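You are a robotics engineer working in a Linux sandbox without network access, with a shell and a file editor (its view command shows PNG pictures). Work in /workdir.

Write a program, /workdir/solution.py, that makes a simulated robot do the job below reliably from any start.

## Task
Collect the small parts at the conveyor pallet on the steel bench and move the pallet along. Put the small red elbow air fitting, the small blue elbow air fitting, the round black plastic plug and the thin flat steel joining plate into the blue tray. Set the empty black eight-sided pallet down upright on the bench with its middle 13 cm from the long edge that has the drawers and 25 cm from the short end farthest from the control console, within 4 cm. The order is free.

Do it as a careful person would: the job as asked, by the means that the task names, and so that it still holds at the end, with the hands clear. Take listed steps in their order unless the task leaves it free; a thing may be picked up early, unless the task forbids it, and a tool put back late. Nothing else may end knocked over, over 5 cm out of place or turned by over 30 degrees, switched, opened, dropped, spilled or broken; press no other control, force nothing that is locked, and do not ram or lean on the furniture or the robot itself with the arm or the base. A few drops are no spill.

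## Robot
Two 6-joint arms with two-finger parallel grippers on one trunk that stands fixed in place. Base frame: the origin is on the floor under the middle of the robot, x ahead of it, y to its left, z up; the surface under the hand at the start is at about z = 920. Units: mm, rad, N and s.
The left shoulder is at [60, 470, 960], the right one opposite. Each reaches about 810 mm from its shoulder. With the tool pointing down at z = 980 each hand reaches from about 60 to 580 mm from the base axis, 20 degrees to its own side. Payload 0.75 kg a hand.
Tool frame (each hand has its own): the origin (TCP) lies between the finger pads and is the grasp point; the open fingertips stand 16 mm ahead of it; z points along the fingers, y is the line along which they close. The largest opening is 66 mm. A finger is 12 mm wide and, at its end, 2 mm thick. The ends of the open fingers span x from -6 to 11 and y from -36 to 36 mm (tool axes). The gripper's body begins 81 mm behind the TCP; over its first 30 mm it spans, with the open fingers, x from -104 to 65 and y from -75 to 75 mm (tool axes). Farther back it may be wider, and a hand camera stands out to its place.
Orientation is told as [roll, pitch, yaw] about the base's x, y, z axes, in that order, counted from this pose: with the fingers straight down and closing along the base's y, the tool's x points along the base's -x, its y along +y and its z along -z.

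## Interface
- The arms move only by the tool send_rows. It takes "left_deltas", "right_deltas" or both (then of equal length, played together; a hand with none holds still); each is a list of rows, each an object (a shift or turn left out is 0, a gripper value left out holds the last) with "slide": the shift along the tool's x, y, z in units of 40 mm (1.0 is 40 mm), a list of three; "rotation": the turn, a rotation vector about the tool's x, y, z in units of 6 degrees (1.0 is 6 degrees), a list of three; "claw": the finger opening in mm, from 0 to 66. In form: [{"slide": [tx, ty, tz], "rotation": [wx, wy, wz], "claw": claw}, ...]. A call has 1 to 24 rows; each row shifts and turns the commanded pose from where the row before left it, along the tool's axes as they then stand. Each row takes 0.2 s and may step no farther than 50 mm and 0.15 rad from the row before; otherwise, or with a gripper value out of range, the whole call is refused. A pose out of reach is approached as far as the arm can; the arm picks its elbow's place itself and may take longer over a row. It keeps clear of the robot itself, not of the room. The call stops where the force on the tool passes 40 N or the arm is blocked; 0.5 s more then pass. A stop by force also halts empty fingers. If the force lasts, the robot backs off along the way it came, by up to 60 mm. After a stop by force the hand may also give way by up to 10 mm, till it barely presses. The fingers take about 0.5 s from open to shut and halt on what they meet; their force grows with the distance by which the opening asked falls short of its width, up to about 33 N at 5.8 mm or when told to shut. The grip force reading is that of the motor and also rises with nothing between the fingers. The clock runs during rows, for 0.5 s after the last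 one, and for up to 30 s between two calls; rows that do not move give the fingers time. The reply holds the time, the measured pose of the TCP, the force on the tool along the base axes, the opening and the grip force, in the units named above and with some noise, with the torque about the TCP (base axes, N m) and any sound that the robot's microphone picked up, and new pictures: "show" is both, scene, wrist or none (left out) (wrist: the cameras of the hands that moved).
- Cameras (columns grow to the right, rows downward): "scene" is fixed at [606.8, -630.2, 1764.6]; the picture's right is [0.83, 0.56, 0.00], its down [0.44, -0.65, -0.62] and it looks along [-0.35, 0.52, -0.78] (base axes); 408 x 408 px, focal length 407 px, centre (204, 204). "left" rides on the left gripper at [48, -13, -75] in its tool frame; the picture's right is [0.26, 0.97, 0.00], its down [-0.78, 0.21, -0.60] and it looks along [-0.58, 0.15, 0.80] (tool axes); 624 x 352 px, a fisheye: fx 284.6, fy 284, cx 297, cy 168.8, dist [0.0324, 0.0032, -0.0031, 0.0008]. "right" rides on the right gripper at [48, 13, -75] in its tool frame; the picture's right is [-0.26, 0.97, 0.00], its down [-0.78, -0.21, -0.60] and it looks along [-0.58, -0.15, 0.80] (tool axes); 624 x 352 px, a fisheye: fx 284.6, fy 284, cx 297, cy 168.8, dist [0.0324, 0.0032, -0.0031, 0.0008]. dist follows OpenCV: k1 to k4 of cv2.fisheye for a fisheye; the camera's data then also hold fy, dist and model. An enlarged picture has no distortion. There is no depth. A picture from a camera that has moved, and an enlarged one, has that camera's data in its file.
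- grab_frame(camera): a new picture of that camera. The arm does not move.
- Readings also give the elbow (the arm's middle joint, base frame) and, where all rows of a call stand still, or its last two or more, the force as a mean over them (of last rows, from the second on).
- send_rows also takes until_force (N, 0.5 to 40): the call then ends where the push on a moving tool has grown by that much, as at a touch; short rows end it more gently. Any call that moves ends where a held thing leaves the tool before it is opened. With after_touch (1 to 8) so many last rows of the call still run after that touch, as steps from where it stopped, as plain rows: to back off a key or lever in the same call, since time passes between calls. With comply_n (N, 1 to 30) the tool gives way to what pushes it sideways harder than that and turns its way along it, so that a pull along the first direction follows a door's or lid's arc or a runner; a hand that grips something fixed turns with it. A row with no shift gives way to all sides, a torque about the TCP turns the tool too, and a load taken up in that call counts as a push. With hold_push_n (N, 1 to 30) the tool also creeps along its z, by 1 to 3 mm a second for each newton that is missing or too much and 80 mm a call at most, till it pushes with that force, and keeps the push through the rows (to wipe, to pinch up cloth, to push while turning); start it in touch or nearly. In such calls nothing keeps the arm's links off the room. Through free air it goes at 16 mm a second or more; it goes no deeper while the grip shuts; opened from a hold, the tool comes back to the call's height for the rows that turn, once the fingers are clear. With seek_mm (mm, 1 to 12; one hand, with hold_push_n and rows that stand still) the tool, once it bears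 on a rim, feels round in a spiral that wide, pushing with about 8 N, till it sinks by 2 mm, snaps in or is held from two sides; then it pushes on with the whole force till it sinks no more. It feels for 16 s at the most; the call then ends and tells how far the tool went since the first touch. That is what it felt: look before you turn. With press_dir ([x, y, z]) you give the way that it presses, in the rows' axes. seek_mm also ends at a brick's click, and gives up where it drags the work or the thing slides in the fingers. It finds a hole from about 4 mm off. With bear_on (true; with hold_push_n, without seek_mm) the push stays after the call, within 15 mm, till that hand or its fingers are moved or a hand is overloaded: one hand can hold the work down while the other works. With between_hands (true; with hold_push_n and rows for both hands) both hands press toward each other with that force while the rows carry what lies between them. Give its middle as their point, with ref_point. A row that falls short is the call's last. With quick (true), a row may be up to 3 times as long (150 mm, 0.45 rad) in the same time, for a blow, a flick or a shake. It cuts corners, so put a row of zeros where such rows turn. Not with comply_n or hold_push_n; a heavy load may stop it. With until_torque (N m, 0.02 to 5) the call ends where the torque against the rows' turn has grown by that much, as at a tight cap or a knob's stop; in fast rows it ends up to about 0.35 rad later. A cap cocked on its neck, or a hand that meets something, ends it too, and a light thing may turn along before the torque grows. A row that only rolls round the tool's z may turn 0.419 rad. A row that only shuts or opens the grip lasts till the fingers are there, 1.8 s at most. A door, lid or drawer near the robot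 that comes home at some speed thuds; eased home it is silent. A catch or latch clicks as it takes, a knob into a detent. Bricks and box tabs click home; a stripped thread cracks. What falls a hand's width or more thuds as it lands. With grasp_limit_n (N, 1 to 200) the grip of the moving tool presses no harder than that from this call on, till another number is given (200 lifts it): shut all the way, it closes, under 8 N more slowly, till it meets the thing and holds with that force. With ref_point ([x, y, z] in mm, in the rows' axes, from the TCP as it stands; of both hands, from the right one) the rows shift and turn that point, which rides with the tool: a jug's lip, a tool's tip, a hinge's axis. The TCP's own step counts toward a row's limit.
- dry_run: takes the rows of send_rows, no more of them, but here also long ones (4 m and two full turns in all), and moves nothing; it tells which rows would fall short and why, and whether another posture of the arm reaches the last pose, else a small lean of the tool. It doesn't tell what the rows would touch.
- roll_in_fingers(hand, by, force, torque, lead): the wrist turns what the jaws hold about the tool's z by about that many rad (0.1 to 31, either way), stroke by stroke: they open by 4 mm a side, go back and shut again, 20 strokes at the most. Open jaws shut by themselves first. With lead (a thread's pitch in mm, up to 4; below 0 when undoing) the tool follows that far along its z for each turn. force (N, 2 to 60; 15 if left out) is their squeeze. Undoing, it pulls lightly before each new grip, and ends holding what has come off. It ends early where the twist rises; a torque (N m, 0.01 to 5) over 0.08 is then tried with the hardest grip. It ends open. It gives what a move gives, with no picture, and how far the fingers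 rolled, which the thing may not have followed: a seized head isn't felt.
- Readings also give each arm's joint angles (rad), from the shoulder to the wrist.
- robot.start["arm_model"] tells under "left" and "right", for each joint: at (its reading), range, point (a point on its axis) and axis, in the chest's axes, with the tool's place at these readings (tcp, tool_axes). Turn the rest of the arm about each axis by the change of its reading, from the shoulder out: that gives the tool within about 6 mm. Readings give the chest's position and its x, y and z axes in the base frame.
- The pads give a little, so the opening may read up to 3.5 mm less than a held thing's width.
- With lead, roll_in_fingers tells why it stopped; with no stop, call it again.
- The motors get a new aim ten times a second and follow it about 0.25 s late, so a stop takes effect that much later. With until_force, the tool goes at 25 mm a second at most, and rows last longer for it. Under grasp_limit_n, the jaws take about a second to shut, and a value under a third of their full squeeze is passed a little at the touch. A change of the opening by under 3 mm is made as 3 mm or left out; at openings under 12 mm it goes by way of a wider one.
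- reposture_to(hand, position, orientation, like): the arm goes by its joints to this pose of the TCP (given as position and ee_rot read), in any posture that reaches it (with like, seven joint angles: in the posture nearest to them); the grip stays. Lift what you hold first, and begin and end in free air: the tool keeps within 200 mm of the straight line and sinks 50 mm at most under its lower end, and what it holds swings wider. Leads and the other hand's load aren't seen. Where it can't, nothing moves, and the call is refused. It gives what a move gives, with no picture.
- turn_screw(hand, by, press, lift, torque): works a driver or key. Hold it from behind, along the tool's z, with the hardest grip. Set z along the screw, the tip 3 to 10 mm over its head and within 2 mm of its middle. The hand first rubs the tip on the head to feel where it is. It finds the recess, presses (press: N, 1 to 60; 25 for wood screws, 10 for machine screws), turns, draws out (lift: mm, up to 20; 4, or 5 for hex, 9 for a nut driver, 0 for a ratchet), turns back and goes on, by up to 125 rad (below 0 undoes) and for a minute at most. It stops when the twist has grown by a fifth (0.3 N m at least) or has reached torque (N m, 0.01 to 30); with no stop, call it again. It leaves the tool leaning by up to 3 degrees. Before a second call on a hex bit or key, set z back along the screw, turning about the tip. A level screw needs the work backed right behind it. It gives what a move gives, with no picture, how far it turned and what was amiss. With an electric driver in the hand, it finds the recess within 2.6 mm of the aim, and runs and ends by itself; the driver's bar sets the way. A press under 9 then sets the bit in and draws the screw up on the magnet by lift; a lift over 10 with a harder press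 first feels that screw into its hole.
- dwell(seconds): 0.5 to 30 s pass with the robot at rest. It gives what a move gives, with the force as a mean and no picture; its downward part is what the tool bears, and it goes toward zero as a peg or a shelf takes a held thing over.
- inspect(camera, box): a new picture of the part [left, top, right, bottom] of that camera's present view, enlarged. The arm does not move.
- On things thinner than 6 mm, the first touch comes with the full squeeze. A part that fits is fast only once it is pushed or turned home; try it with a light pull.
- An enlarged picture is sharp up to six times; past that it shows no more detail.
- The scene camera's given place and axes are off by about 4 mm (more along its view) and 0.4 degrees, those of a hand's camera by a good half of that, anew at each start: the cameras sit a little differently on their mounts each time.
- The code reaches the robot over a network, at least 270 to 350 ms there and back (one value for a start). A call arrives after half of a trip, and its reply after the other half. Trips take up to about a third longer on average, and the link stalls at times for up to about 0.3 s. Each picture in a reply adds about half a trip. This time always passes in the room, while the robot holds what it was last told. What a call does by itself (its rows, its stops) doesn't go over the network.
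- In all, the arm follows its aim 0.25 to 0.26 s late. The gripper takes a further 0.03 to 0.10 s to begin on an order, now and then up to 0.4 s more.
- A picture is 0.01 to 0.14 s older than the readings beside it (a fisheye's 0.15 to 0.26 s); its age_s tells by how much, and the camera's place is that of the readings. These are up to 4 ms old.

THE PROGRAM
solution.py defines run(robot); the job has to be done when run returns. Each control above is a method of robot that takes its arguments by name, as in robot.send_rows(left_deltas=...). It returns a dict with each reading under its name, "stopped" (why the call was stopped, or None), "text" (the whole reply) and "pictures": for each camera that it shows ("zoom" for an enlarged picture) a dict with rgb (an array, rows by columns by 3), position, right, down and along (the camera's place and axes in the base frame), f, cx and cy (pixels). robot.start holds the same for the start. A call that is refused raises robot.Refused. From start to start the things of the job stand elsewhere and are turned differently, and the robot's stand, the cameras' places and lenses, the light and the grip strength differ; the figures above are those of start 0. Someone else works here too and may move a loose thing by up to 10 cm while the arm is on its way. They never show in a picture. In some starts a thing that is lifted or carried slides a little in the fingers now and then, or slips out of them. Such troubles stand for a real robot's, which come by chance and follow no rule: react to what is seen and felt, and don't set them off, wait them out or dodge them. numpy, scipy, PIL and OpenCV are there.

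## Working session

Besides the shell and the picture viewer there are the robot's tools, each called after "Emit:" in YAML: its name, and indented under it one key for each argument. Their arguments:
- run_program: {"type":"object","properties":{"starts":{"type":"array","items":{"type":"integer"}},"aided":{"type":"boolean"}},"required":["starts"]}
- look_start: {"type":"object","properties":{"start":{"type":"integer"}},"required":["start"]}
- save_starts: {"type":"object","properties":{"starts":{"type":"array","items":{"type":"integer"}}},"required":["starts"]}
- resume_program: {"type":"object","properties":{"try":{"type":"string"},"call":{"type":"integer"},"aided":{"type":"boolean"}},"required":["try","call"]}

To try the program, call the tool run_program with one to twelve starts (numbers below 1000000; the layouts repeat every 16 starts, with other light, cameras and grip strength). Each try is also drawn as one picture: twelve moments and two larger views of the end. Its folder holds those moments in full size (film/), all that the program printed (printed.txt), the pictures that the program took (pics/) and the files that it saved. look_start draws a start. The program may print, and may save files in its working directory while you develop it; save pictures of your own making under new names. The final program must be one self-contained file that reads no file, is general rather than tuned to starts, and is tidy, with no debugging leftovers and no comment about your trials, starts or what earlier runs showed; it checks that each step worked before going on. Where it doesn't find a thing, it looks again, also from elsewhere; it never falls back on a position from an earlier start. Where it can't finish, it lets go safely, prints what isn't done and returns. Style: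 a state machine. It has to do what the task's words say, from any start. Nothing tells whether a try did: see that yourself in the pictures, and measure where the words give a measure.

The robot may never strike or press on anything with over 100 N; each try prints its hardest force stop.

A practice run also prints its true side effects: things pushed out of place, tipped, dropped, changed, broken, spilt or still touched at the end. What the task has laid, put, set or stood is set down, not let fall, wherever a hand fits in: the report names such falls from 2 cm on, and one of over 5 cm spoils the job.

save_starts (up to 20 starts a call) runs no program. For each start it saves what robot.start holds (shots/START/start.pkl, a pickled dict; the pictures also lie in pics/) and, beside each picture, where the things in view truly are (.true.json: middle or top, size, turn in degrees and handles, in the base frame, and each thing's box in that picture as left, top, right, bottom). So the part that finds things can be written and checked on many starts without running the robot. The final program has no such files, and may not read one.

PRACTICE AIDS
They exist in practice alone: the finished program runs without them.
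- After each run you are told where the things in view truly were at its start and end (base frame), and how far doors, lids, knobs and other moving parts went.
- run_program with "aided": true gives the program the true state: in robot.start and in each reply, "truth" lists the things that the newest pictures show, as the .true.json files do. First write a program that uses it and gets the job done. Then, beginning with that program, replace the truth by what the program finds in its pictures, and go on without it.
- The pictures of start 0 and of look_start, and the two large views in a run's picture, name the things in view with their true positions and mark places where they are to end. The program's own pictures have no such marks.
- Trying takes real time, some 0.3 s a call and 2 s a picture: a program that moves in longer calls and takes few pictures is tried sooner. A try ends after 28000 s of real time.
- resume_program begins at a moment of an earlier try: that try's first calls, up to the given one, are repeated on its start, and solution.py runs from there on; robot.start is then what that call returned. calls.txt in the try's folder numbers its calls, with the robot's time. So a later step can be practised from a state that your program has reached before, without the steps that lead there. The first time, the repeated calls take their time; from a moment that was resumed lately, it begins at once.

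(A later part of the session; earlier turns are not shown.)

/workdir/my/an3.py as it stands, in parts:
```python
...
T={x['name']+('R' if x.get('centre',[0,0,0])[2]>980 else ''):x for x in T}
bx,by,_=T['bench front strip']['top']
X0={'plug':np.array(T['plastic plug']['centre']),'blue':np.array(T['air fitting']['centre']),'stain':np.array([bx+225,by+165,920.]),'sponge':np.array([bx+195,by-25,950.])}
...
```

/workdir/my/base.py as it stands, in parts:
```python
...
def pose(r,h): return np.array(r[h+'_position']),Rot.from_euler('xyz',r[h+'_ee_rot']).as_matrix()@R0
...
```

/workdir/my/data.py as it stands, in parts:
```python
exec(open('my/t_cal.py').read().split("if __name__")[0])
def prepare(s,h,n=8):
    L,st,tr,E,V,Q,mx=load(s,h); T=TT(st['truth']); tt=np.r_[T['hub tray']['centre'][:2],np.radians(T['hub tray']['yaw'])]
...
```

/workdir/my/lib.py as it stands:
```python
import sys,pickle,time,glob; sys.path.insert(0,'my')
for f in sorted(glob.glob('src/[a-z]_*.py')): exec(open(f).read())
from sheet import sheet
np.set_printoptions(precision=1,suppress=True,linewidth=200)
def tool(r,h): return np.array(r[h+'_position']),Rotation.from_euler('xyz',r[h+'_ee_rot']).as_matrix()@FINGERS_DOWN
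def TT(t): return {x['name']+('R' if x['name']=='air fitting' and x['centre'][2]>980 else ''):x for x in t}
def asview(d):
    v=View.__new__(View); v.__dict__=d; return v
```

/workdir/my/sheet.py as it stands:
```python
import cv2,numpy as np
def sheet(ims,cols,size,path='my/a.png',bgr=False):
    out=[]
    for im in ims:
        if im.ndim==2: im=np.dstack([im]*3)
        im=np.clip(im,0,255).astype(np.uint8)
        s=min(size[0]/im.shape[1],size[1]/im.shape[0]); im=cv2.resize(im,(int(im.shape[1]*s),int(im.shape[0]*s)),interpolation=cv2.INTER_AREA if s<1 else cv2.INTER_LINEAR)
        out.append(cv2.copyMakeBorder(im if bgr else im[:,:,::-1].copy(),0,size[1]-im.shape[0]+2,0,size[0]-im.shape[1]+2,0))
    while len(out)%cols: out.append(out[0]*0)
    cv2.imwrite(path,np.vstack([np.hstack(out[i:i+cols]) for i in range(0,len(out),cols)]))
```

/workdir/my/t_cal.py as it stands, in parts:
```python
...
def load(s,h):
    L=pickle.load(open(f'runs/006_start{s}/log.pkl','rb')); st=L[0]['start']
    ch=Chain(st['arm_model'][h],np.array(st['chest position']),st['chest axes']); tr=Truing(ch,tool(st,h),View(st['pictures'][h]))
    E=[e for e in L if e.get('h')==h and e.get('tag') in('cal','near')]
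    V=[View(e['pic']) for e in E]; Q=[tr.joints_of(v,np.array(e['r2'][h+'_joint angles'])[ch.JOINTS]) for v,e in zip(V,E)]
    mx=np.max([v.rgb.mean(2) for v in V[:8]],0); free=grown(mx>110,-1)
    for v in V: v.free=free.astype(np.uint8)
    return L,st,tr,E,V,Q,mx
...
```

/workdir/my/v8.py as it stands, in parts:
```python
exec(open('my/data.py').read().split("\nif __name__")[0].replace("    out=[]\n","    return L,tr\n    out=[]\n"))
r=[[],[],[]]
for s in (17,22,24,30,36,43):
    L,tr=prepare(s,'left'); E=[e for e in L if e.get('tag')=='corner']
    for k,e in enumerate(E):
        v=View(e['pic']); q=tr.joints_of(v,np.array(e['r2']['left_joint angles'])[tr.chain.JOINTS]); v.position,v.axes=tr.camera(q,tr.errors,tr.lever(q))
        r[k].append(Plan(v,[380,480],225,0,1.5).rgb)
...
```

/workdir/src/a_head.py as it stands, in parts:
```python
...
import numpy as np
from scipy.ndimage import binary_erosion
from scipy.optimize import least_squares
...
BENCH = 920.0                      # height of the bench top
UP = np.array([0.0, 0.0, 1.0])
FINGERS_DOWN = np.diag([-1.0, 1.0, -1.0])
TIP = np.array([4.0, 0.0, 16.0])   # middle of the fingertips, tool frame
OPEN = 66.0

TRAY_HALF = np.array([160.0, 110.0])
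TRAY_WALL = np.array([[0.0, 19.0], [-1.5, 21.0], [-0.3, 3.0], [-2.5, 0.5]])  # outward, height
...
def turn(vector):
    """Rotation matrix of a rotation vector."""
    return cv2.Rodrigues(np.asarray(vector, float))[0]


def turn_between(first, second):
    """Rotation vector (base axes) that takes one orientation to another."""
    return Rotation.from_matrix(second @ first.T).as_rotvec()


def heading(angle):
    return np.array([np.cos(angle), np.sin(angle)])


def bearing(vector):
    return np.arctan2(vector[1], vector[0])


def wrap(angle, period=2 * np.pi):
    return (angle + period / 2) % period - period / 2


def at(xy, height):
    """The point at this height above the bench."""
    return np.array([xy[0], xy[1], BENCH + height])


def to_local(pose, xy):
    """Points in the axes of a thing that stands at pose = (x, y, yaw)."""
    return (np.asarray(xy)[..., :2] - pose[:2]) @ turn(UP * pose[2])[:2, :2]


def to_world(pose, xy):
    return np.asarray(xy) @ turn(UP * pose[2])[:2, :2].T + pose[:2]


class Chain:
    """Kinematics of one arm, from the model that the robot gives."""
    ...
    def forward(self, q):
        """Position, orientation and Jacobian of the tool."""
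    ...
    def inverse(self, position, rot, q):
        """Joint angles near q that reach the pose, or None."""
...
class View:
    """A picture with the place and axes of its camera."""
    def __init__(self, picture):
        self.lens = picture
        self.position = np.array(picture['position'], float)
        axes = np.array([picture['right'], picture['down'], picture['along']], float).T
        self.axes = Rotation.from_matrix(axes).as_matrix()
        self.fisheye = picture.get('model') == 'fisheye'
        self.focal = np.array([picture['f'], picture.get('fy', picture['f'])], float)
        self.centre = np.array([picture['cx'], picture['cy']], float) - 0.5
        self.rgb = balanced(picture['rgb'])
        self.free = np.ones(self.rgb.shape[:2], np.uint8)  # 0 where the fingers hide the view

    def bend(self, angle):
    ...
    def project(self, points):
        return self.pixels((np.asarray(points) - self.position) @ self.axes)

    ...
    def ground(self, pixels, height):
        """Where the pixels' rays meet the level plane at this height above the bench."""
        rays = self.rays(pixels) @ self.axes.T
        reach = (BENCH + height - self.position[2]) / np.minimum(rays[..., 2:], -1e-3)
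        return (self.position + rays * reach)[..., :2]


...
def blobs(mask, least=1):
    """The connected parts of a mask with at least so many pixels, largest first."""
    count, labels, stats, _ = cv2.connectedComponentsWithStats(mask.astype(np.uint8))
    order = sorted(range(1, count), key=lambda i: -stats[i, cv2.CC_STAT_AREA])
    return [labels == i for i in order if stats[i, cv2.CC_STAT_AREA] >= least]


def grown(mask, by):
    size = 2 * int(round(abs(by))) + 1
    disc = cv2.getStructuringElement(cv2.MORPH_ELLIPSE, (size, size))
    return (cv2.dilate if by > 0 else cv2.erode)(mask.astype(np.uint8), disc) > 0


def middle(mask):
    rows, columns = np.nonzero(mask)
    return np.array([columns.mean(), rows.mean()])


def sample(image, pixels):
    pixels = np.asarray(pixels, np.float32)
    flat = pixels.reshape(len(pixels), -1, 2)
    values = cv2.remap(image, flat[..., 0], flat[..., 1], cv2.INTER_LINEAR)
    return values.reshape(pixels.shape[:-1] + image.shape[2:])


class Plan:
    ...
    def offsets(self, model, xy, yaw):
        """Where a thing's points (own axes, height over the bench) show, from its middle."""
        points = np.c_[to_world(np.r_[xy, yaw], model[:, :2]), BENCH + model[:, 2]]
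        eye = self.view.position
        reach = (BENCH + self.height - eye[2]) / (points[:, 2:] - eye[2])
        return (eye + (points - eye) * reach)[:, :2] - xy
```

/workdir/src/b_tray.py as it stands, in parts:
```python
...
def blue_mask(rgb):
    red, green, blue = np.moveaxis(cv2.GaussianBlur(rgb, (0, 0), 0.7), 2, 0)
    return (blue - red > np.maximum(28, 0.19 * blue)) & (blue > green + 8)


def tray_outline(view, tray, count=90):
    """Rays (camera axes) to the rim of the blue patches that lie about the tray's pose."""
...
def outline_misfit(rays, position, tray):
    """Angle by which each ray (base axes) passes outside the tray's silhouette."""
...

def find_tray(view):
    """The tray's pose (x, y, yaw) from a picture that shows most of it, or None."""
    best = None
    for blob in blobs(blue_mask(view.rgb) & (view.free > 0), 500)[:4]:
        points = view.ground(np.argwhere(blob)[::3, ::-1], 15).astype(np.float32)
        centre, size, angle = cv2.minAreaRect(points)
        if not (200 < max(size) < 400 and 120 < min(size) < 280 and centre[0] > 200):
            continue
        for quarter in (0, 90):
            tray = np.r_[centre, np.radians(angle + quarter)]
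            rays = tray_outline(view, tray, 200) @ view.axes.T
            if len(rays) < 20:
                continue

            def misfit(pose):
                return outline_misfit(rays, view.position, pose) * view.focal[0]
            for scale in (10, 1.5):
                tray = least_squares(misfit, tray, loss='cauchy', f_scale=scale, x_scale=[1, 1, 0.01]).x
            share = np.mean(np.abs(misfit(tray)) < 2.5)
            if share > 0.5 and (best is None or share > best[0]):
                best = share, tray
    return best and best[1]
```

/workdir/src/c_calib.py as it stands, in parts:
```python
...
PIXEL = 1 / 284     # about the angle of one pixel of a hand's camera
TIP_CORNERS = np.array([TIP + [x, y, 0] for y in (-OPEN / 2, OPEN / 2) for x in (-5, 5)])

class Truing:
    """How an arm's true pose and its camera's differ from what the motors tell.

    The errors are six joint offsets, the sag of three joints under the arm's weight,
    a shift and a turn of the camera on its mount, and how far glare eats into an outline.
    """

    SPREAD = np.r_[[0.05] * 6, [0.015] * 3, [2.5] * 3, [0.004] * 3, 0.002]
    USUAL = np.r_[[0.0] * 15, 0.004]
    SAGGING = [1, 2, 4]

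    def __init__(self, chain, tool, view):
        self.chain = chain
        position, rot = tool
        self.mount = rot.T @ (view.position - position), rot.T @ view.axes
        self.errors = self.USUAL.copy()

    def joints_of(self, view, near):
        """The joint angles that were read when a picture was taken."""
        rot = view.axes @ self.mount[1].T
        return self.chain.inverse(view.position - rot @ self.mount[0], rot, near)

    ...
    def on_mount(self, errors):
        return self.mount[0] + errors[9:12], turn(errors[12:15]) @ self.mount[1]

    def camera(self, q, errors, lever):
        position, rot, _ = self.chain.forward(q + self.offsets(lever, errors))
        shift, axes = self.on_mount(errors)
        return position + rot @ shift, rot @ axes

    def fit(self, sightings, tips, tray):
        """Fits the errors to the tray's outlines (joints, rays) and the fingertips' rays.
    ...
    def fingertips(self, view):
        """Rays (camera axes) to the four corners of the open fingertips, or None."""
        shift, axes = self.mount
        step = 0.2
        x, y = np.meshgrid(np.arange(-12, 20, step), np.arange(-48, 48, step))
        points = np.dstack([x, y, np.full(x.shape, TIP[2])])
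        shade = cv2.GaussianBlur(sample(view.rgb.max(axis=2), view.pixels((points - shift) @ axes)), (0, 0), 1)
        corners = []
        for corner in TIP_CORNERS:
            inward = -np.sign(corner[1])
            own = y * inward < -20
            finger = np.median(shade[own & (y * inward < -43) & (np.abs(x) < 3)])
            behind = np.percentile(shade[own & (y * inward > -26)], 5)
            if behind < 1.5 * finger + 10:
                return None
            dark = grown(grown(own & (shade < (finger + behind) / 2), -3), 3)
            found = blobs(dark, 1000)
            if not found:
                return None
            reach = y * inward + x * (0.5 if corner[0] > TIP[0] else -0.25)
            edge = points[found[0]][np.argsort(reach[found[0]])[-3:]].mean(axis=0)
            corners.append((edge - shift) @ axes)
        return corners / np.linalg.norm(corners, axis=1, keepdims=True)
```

View /workdir/my/a.png

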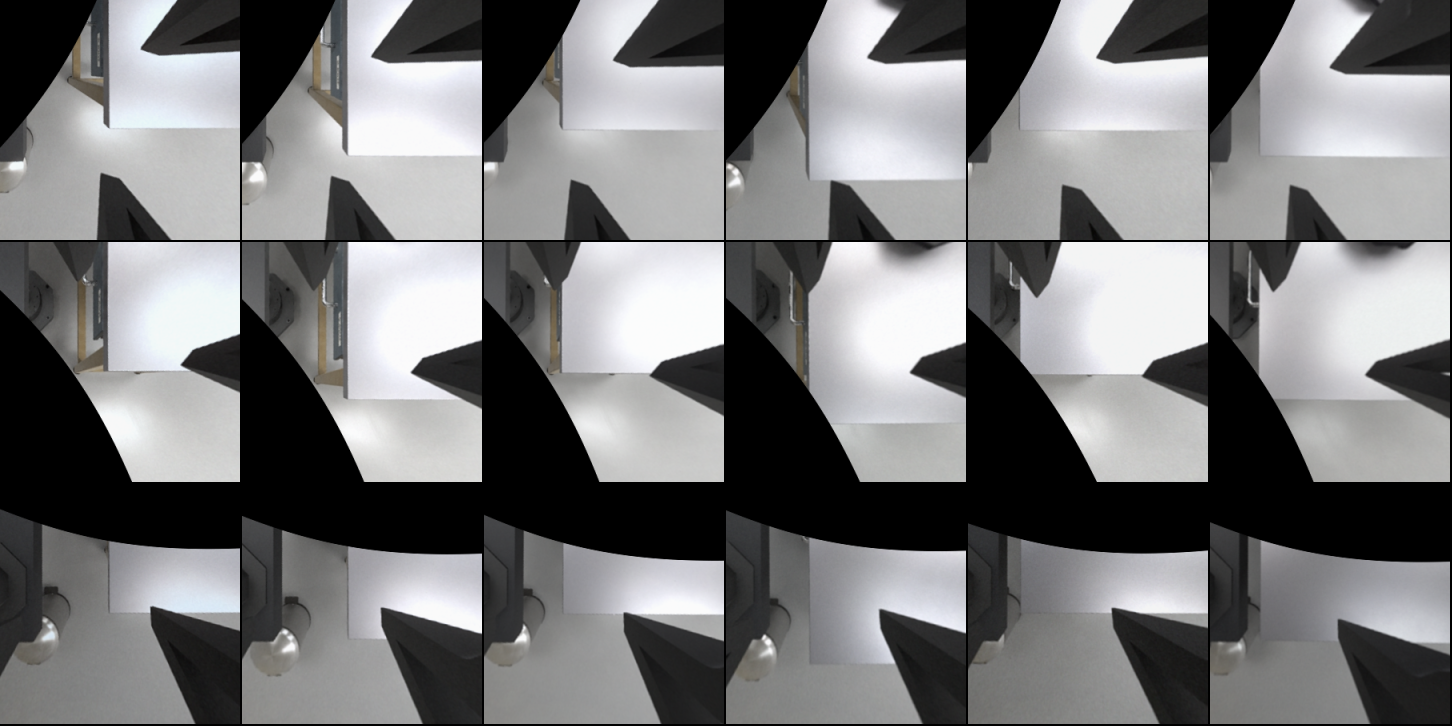

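```bash
cd /workdir; python - <<'E'
exec(open('my/lib.py').read())
for s in (0,5,9):
  st=pickle.load(open(f'shots/{s}/start.pkl','rb'))
  ch=Chain(st['arm_model']['left'],st['chest position'],st['chest axes'])
  print(st['chest position'],ch.points.ravel(),(ch.points-ch.tcp)@ch.tool[:,2])
  p,R=tool(st,'right'); ch=Chain(st['arm_model']['right'],st['chest position'],st['chest axes']); print(ch.forward(np.array(st['right_joint angles'])[ch.JOINTS])[0]-p, st['left_position'],st['right_position'])
print([ (pickle.load(open(f'shots/{s}/start.pkl','rb'))['left_position'],pickle.load(open(f'shots/{s}/start.pkl','rb'))['right_position']) for s in range(16)])
E
grep -h STOP runs/*/printed.txt | head -5
```

```text
[0.1, 0.1, 960.0] [  60.1  470.1  911.9   60.1  470.1  960.    17.4  470.2 1262.9  207.1  469.7 1326.1  301.9  469.4 1357.8  301.   469.6 1253. ] [ 248.1  200.  -102.6 -167.3 -199.7  -94.9]
[ 0.3  0.3 -0.1] [300.3, 469.5, 1157.9] [291.1, -202.2, 1136.7]
[0.1, 0.1, 960.1] [  60.1  470.1  912.    60.1  470.1  960.1   17.6  470.2 1263.   207.4  469.8 1326.2  302.2  469.6 1357.9  301.3  469.7 1253.1] [ 248.   199.9 -102.7 -167.4 -199.8  -95. ]
[ 0.4 -0.   0.4] [300.5, 469.7, 1158.0] [288.5, -205.7, 1136.5]
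[0.0, 0.1, 960.0] [  60.2  470.1  911.9   60.2  470.1  960.   157.   294.3 1190.8  241.8  140.5 1286.4  284.2   63.5 1334.2  283.6   64.7 1229.5] [ 228.3  180.2  -53.  -150.8 -199.7  -95. ]
[ 0.2 -0.   0.1] [283.1, 65.7, 1134.6] [304.9, -180.1, 1136.3]
[([300.3, 469.5, 1157.9], [291.1, -202.2, 1136.7]), ([378.2, 651.9, 1120.6], [279.4, -218.4, 1136.7]), ([300.7, 469.6, 1157.9], [256.9, -134.7, 1135.3]), ([300.8, 469.6, 1167.8], [305.5, -285.7, 1170.9]), ([300.6, 469.7, 1157.4], [295.6, -296.4, 1159.9]), ([300.5, 469.7, 1158.0], [288.5, -205.7, 1136.5]), ([279.9, 76.9, 1134.3], [296.3, -193.8, 1167.9]), ([276.9, 87.2, 1134.7], [305.2, -179.9, 1135.7]), ([285.3, 53.1, 1133.7], [290.2, -203.5, 1136.6]), ([283.1, 65.7, 1134.6], [304.9, -180.1, 1136.3]), ([276.7, 86.4, 1134.8], [261.3, -125.4, 1135.5]), ([269.6, 107.8, 1135.7], [258.2, -131.2, 1135.9]), ([283.1, 621.2, 1128.4], [281.4, -215.2, 1169.1]), ([279.3, 79.7, 1134.9], [258.7, -130.6, 1135.6]), ([262.4, 646.8, 1128.5], [267.8, -110.7, 1135.7]), ([258.1, 651.3, 1130.7], [268.4, -111.6, 1135.3])]
```

```bash
cd /workdir; cat > src/e_bench.py <<'E'


# ---------------------------------------------------------------- the bench

def first_edge(view, start, outward, span):
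    """The first sharp, straight line met on the way outward from a point on the bench.

    It is looked for across a span (left of the way) and given as (distance, skew), or None.
    """
    step = 1.5
    along, across = np.meshgrid(np.arange(0, 480, step), np.arange(*span, 3.0))
    skews = np.radians(np.arange(-6, 6.1, 0.5))
    shade = np.log(view.rgb + 10)
    strengths = []
    for skew in skews:
        xy = to_world(np.r_[start, outward], np.dstack([along - across * np.tan(skew), across]))
        pixels = view.project(np.dstack([xy, np.full(along.shape, BENCH)]))
        seen = grown(sample(view.free.astype(np.float32), pixels) > 0.99, -3)
        strip = cv2.blur(sample(shade, pixels), (1, 3))
        jump = np.roll(strip, 2, axis=1) - np.roll(strip, -2, axis=1)
        jump = np.ma.median(np.ma.array(jump, mask=np.dstack([~seen] * 3)), axis=0).filled(0)
        jump -= median_filter(jump, (15, 1))
        strengths.append(np.abs(jump).max(axis=1) * (seen.mean(axis=0) > 0.35))
    strengths = np.array(strengths)[:, 3:-3]
    sharp = np.flatnonzero(strengths.max(axis=0) > 0.03)
    if not len(sharp):
        return None
    near = strengths[:, sharp[0]:sharp[0] + 10]
    skew, place = np.unravel_index(near.argmax(), near.shape)
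    return (3 + sharp[0] + place) * step, skews[skew]


def bench_corner(view, start):
    """The corner of the bench's front edge and its left end, as (x, y, yaw), or None."""
    end = first_edge(view, start, np.pi / 2, (-110, 50))
    if end is None:
        return None
    start = start + [0, end[0]]
    front = first_edge(view, start, np.pi, (15, 175))
    if front is None:
        return None
    yaw = (end[1] + front[1]) / 2
    return np.r_[start - front[0] * heading(yaw), yaw]
E
sed -i 's/^from scipy.ndimage import binary_erosion/from scipy.ndimage import binary_erosion, maximum_filter1d, median_filter/' src/a_head.py
cat > src/f_arm.py <<'E'


# ---------------------------------------------------------------- an arm

class Trouble(Exception):
    """A step did not work."""


WRIST = 200.0       # from the TCP back to the wrist's middle
FINGER_HULL = np.array([[-5, -3, 19], [13, -3, 19], [13, 5, 19], [-12, -4, -62], [21, 30, -38],
                        [27, 60, -45], [-10, 90, -62], [-30, 50, -74]], float)


def posture(yaw, lean=(0.0, 0.0)):
    """The tool turned by yaw, its fingers leaning along a level vector (rad)."""
    return turn([lean[1], -lean[0], 0.0]) @ turn(UP * yaw) @ FINGERS_DOWN


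def attitude(rot):
    """Yaw and lean of an orientation: the inverse of posture."""
    lean = heading(bearing(rot[:, 2])) * np.arccos(np.clip(-rot[2, 2], -1, 1))
    return bearing(-(turn([-lean[1], lean[0], 0.0]) @ rot)[:, 0]), lean


def hand_points(opening):
    """Points on the fingers, the gripper's body and its camera, from the fingertips' middle."""
    fingers = [[x, side * (opening / 2 + out), z] for side in (-1, 1) for x in (-1, 4, 9)
               for z, thick in ((16, 2), (8, 6), (0, 10), (-10, 15), (-22, 21), (-36, 44))
               for out in (0, thick / 2, thick)]
    body = [[x, y, -81] for x in np.linspace(-104, 65, 14) for y in np.linspace(-75, 75, 13)]
    camera = [[x, y, -62] for x in (35, 50, 65) for y in np.linspace(-36, 36, 7)]
    return np.array(fingers + body + camera, float) - TIP


def enlarge(robot, camera, whole, pixel, half):
    """An enlarged picture of a square that is kept within the camera's whole picture."""
    size = np.array(whole.free.shape[::-1])
    half = min(half, size.min() / 2)
    pixel = np.clip(pixel, half, size - half)
    box = [int(v) for v in np.r_[pixel - half, pixel + half]]
    return View(robot.inspect(camera=camera, box=box)['pictures']['zoom'])


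class Arm:
    """One arm. Poses are true ones: the middle of the fingertips, and the tool's axes."""

    def __init__(self, robot, name):
        start = robot.start
        self.robot, self.name = robot, name
        self.side = 1 if name == 'left' else -1
        self.chain = Chain(start['arm_model'][name], start['chest position'], start['chest axes'])
        self.shoulder = self.chain.points[1]
        self.whole = View(start['pictures'][name])
        self.command = self.reading(start)
        self.truing = Truing(self.chain, self.command, self.whole)
        self.trued = self.parked = False
        self.held = None            # the width of what the fingers hold
        self.note(start)

    # ---- readings

    def reading(self, reply):
        rot = Rotation.from_euler('xyz', reply[self.name + '_ee_rot']).as_matrix()
        return np.array(reply[self.name + '_position'], float), rot @ FINGERS_DOWN

    def note(self, reply):
        told = np.array(reply[self.name + '_joint angles'])[Chain.JOINTS]
        exact = self.chain.inverse(*self.reading(reply), told)
        self.joints = told if exact is None else exact
        self.width = reply[self.name + '_grip_width']
        position, self.rot = self.truing.tool(self.joints)
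        self.tip = position + self.rot @ TIP
        if reply['stopped']:
            self.command = self.reading(reply)
        if self.held and self.width < 0.5 * self.held:
            self.held = None
            raise Trouble('it slipped out of the fingers')

    def rest(self):
        self.note(self.robot.dwell(seconds=0.5))

    def view(self, point=None, reach=0.0):
        """The camera's whole picture, or an enlarged one of what lies within reach of a point."""
        self.rest()
        if point is None:
            view = View(self.robot.grab_frame(camera=self.name)['pictures'][self.name])
        else:
            eye, axes = self.truing.camera(self.joints)
            half = self.whole.focal[0] * reach / np.linalg.norm(point - eye)
            view = enlarge(self.robot, self.name, self.whole, self.whole.pixels((point - eye) @ axes), half)
        joints = self.truing.joints_of(view, self.joints)
        self.joints = self.joints if joints is None else joints
        view.position, view.axes = self.truing.camera(self.joints)
        shift, axes = self.truing.on_mount(self.truing.errors)
        for side in (-1, 1):
            hull = (FINGER_HULL + [0, self.width / 2, 0]) * [1, side, 1]
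            pixels = np.clip(view.pixels((hull - shift) @ axes), -20000, 20000).astype(np.int32)
            cv2.fillConvexPoly(view.free, cv2.convexHull(pixels), 0)
        return view

    # ---- reach

    def outward(self, point):
        return bearing(point[:2] - self.shoulder[:2])

    def strain(self, tip, rot):
        """How awkward a pose is: 0 at ease, 1 or more near the arm's limits, inf beyond."""
        stretch = np.linalg.norm(tip - rot @ (TIP + [0, 0, WRIST]) - self.shoulder)
        twist = abs(wrap(bearing(rot[:, 1]) - np.pi / 2 - self.outward(tip)))
        if stretch > 592 or twist > 2.7:
            return np.inf
        return (max(0.0, stretch - 520) / 50) ** 2 + (twist / 3) ** 2

    def solve(self, tip, rot):
        """The joint readings at a true pose, or None where the arm can't take it."""
        out = self.outward(tip)
        guess = [out, 0.3, 1.3, 0.0, 1.4, wrap(out - attitude(rot)[0])]
        true = self.chain.inverse(tip - rot @ TIP, rot, guess)
        if true is None:
            return None
        joints = true - self.truing.offsets(self.truing.lever(true), self.truing.errors)
        low, high = self.chain.limits.T
        return joints if np.all((joints > low + 0.05) & (joints < high - 0.05)) else None

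    def order(self, tip, rot):
        """The pose to command for a true pose."""
        joints = self.solve(tip, rot)
        if joints is None:
            raise Trouble(f'the {self.name} arm does not reach {np.round(tip)}')
        return self.chain.forward(joints)[:2]

    def viewpoint(self, point, distance, twist):
        """A pose, leaning no more than it must, from which the camera sees a point clearly."""
        out = self.outward(point)
        for lean in np.arange(-0.2 if distance > 200 else 0.0, 0.85, 0.1):
            rot = posture(out + twist, lean * heading(out))
            tip = point - rot @ [-30, 0, distance]
            tip[2] = max(tip[2], BENCH + SAFE)
            if lean > -0.01 and self.strain(tip, rot) < 0.6 and self.solve(tip, rot) is not None:
                return tip, rot
        return None

    # ---- motion

    def between(self, first, last, pace):
        """Poses along the straight way from one pose to another, the wrist turning the open way."""
        ends = []
        for position, rot in (first, last):
            yaw, lean = attitude(rot)
            out = self.outward(position)
            ends.append(np.r_[position, out + wrap(yaw - out), lean])
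        change = ends[1] - ends[0]
        count = max(np.linalg.norm(change[:3]) / pace, (abs(change[3]) + np.linalg.norm(change[4:])) * 185 / pace, 1)
        return [(p[:3], posture(p[3], p[4:])) for p in np.linspace(*ends, int(np.ceil(count)) + 1)[1:]]

    def send(self, orders, **more):
        """Plays commanded poses as rows. Gives False if the robot stopped on the way."""
        for first in range(0, len(orders), 24):
            rows = []
            for position, rot in orders[first:first + 24]:
                here, now = self.command
                rows.append({'slide': (now.T @ (position - here) / 40).tolist(),
                             'rotation': (np.degrees(now.T @ turn_between(now, rot)) / 6).tolist(), **more})
                self.command = position, rot
            reply = self.robot.send_rows(**{self.name + '_deltas': rows})
            self.note(reply)
            if reply['stopped']:
                return False
        return True

    def follow(self, poses, pace=24.0):
        """Goes through true poses. Joint friction can pass for a touch, so one stop is no block."""
        self.parked = False
        orders = [self.order(*pose) for pose in poses]
        for _ in range(5):
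            before = self.tip
            legs = zip([self.command] + orders, orders)
            if self.send([pose for first, last in legs for pose in self.between(first, last, pace)]):
                return
            if pace < 10 and np.linalg.norm(self.tip - before) < 8:
                break
            nearest = np.argmin([np.linalg.norm(order[0] - self.command[0]) for order in orders])
            orders, pace = orders[nearest:], min(pace, 9.0)
        raise Trouble(f'the {self.name} arm is blocked')

    def rise(self, height=SAFE):
        """Draws the hand up, and in as far as its reach demands, till the tips are this high."""
        if self.tip[2] > BENCH + height - 12:
            return
        tip = at(self.tip, height)
        while self.strain(tip, self.rot) > 2 and np.linalg.norm(tip[:2] - self.tip[:2]) < 50:
            tip[:2] -= 8 * heading(self.outward(tip))
        self.follow([(self.tip + 0.35 * (tip[2] - self.tip[2]) * UP, self.rot), (tip, self.rot)])

    def travel(self, tip, rot):
        """Goes to a pose by a way that passes over everything on the bench."""
        self.rise()
        self.follow([(tip, rot)])

    def park(self):
        if not self.parked:
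            out = self.side * 0.8
            self.rise()
            self.follow([(at(self.shoulder[:2] + 240 * heading(out / 4), 220), posture(out / 4)),
                         (at(self.shoulder[:2] + 230 * heading(out), 220), posture(out))])
            self.parked = True

    def nudge(self, shift, rot, **more):
        """Shifts the command by a small vector and turns it by what is missing to rot."""
        twist = turn_between(self.rot, rot)
        twist *= 0.7 * min(1.0, 0.1 / (np.linalg.norm(twist) + 1e-9))
        position, now = self.command
        turned = turn(twist) @ now
        return self.send([(position + shift + (now - turned) @ TIP, turned)], **more)

    def settle(self, tip, rot, within=0.8):
        """Takes out what the soft joints leave of a move, in the level and in the turn."""
        for _ in range(8):
            error = (tip - self.tip) * [1, 1, 0]
            if np.linalg.norm(error) < within and np.linalg.norm(turn_between(self.rot, rot)) < 0.025:
                break
            self.nudge(np.clip(0.8 * error, -15, 15), rot)

    def lower(self, tip, rot):
        """Goes down to a pose, or till the hand is borne. Gives the height that is left."""
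        lost = 0.0
        for _ in range(25):
            error = tip - self.tip
            if error[2] > -0.6 or lost > (6 if error[2] > -7 else 15):
                break
            step = max(error[2], -10.0) if error[2] < -12 else max(error[2], -3.5) - 0.5
            before = self.tip[2]
            if not self.nudge(np.r_[np.clip(0.5 * error[:2], -2, 2), step], rot):
                break
            sunk = before - self.tip[2]
            lost = lost - step - sunk if sunk < -0.35 * step else 0.0
        return self.tip[2] - tip[2]

    def fingers(self, opening):
        self.held = None
        self.send([self.command], claw=float(min(opening, OPEN)))
E
python - <<'E'
s=open('/workdir/src/f_arm.py').read()
s=s.replace("for lean in np.arange(-0.2 if distance > 200 else 0.0, 0.85, 0.1):","for lean in np.arange(0.0, 0.85, 0.1):").replace("if lean > -0.01 and self.strain","if self.strain")
open('/workdir/src/f_arm.py','w').write(s)
s=open('/workdir/src/a_head.py').read()
s=s.replace("OPEN = 66.0\n","OPEN = 66.0\nSAFE = 125.0                       # fingertips this high pass over all that is on the bench\n")
s=s.replace("""        self.free = np.ones(self.rgb.shape[:2], np.uint8)  # 0 where the fingers hide the view
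""","""        self.free = np.ones(self.rgb.shape[:2], np.uint8)  # 0 where the view is hidden
        if self.fisheye:
            rows, columns = np.indices(self.free.shape)
            self.free[np.hypot(columns - self.centre[0], rows - self.centre[1]) > 1.07 * self.focal[0]] = 0
""")
open('/workdir/src/a_head.py','w').write(s)
s=open('/workdir/src/c_calib.py').read()
s=s.replace("""    def camera(self, q, errors, lever):
        position, rot, _ = self.chain.forward(q + self.offsets(lever, errors))
""","""    def camera(self, q, errors=None, lever=None):
        \"\"\"The camera's true place and axes at these read joint angles.\"\"\"
        if errors is None:
            errors, lever = self.errors, self.lever(q)
        position, rot, _ = self.chain.forward(q + self.offsets(lever, errors))
""")
s=s.replace("for x in (-5, 5)])","for x in (-4.7, 4.7)])")
s=s.replace("USUAL = np.r_[[0.0] * 15, 0.004]","USUAL = np.r_[[0.0] * 6, -0.005, 0.0, 0.007, [0.0] * 6, 0.004]").replace("[0.015] * 3, [2.5] * 3","[0.006] * 3, [2.5] * 3")
s=s.replace("""            corners.append((edge - shift) @ axes)
        return corners / np.linalg.norm(corners, axis=1, keepdims=True)""","""            corners.append(edge)
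        shape = np.array(corners) - TIP_CORNERS
        if np.abs(shape - shape.mean(axis=0)).max() > 2.5:
            return None
        rays = (corners - shift) @ axes
        return rays / np.linalg.norm(rays, axis=1, keepdims=True)""")
open('/workdir/src/c_calib.py','w').write(s)
s=open('/workdir/src/b_tray.py').read()
i=s.index('def find_tray')
s=s[:i]+'''def fit_tray(view, tray):
    """The tray's pose near a guess, and the share of its outline that agrees with it."""
    rays = tray_outline(view, tray, 200) @ view.axes.T
    if len(rays) < 25:
        return tray, 0.0
    guess = tray

    def misfit(pose):
        return np.r_[outline_misfit(rays, view.position, pose) * view.focal[0], (pose - guess) / [20, 20, 0.1]]
    for scale in (10, 1.5):
        tray = least_squares(misfit, tray, loss='cauchy', f_scale=scale, x_scale=[1, 1, 0.01]).x
    return tray, np.mean(np.abs(misfit(tray)) < 2.5)


def find_tray(view):
    """The tray's pose (x, y, yaw) from a picture that shows most of it, or None."""
    fits = [(None, 0.45)]
    for blob in blobs(blue_mask(view.rgb) & (view.free > 0), 500)[:4]:
        points = view.ground(np.argwhere(blob)[::3, ::-1], 15).astype(np.float32)
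        centre, size, angle = cv2.minAreaRect(points)
        if 200 < max(size) < 400 and 120 < min(size) < 280 and centre[0] > 200:
            fits += [fit_tray(view, np.r_[centre, np.radians(angle + quarter)]) for quarter in (0, 90)]
    return max(fits, key=lambda fit: fit[1])[0]


def tray_depth(tray, xy):
    """How far points lie inside the tray's rim (below zero: outside)."""
    return (TRAY_HALF - np.abs(to_local(tray, xy))).min(axis=-1)
'''
open('/workdir/src/b_tray.py','w').write(s)
E
cat > my/v9.py <<'E'
exec(open('my/data.py').read().split("\nif __name__")[0].replace("    out=[]\n","    return L,tr\n    out=[]\n"))
exec(open('my/lib.py').read())
for s in (17,22,24,30,36,43):
    L,tr=prepare(s,'left'); E=[e for e in L if e.get('tag')=='corner']; T=TT(L[0]['start']['truth'])
    print('true',np.array(T['bench front strip']['top'])+[-125,1000,0] if 'bench front strip' in T else None)
    for k,e in enumerate(E):
        v=View(e['pic']); q=tr.joints_of(v,np.array(e['r2']['left_joint angles'])[tr.chain.JOINTS]); v.position,v.axes=tr.camera(q)
        shift,axes=tr.on_mount(tr.errors)
        for side in (-1,1):
            hull=(FINGER_HULL+[0,33,0])*[1,side,1]; cv2.fillConvexPoly(v.free,cv2.convexHull(v.pixels((hull-shift)@axes).astype(np.int32)),0)
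        t=time.time(); c=bench_corner(v,np.array([420.,380])); print('  ',c if c is None else c*[1,1,57],round(time.time()-t,1),end='')
    print()
E
python my/v9.py | cut -c1-120
```

```text
17 left tray [ 2.5 -5.9  0.3] share 0.75 sag [-6.  -1.1  7.6] cam [-0.1 -0.5  0.1] [-5.3  1.1 -0.8  5.1] tipres [-0.2  0
true [350. 500. 920.]
   [360.  494.3  -0.2] 0.1   [358.5 497.6  -2. ] 0.1   None 0.1
22 left tray [ 1.7 -2.1 -0. ] share 0.58 sag [-5.2 -0.1  7.9] cam [ 0.   0.2 -0.2] [1.9 0.7 0.2 4.7] tipres [ 0.2  0.   
true [350. 550. 920.]
   [354.  544.7   0.2] 0.1   [352.5 552.5  -1.2] 0.1   None 0.1
24 left tray [ 0.1 -2.2  0.3] share 0.56 sag [-7.4  0.5  9.1] cam [-0.1 -0.3  0.1] [-3.6  0.7 -0.6  5. ] tipres [-0.2  0
true [300. 500. 920.]
   [301.5 496.    0.5] 0.1   [297.  496.4   1. ] 0.1   None 0.1
30 left tray [ 5.3 -3.3 -0.5] share 0.92 sag [-8.3 -0.5  8.1] cam [ 2.6  1.4 -0.4] [4.2 1.4 1.2 5.1] tipres [ 0.2 -0.5 -
true [300. 600. 920.]
   [310.5 592.   -0.2] 0.1   [313.5 593.5  -0.2] 0.1   [316.5 588.3   1.7] 0.1
36 left tray [-0.1  0.8 -0.1] share 0.87 sag [-6.5 -1.1  7.6] cam [ 0.1 -0.1  0.3] [-1.2 -2.8 -0.   6.2] tipres [-0.2 -0
true [250. 500. 920.]
   [253.5 502.2  -0.7] 0.1   [253.5 505.1  -1.2] 0.1   None 0.1
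43 left tray [-1.4 -2.   0.5] share 0.7 sag [-4.7  2.9 11.3] cam [-0.3  0.1 -0.8] [1.8 6.5 0.1 7.6] tipres [ 0.5  0.3  0
true [250. 550. 920.]
   [249.  545.8   0.7] 0.1   [250.5 551.7  -0.7] 0.1   None 0.1
```

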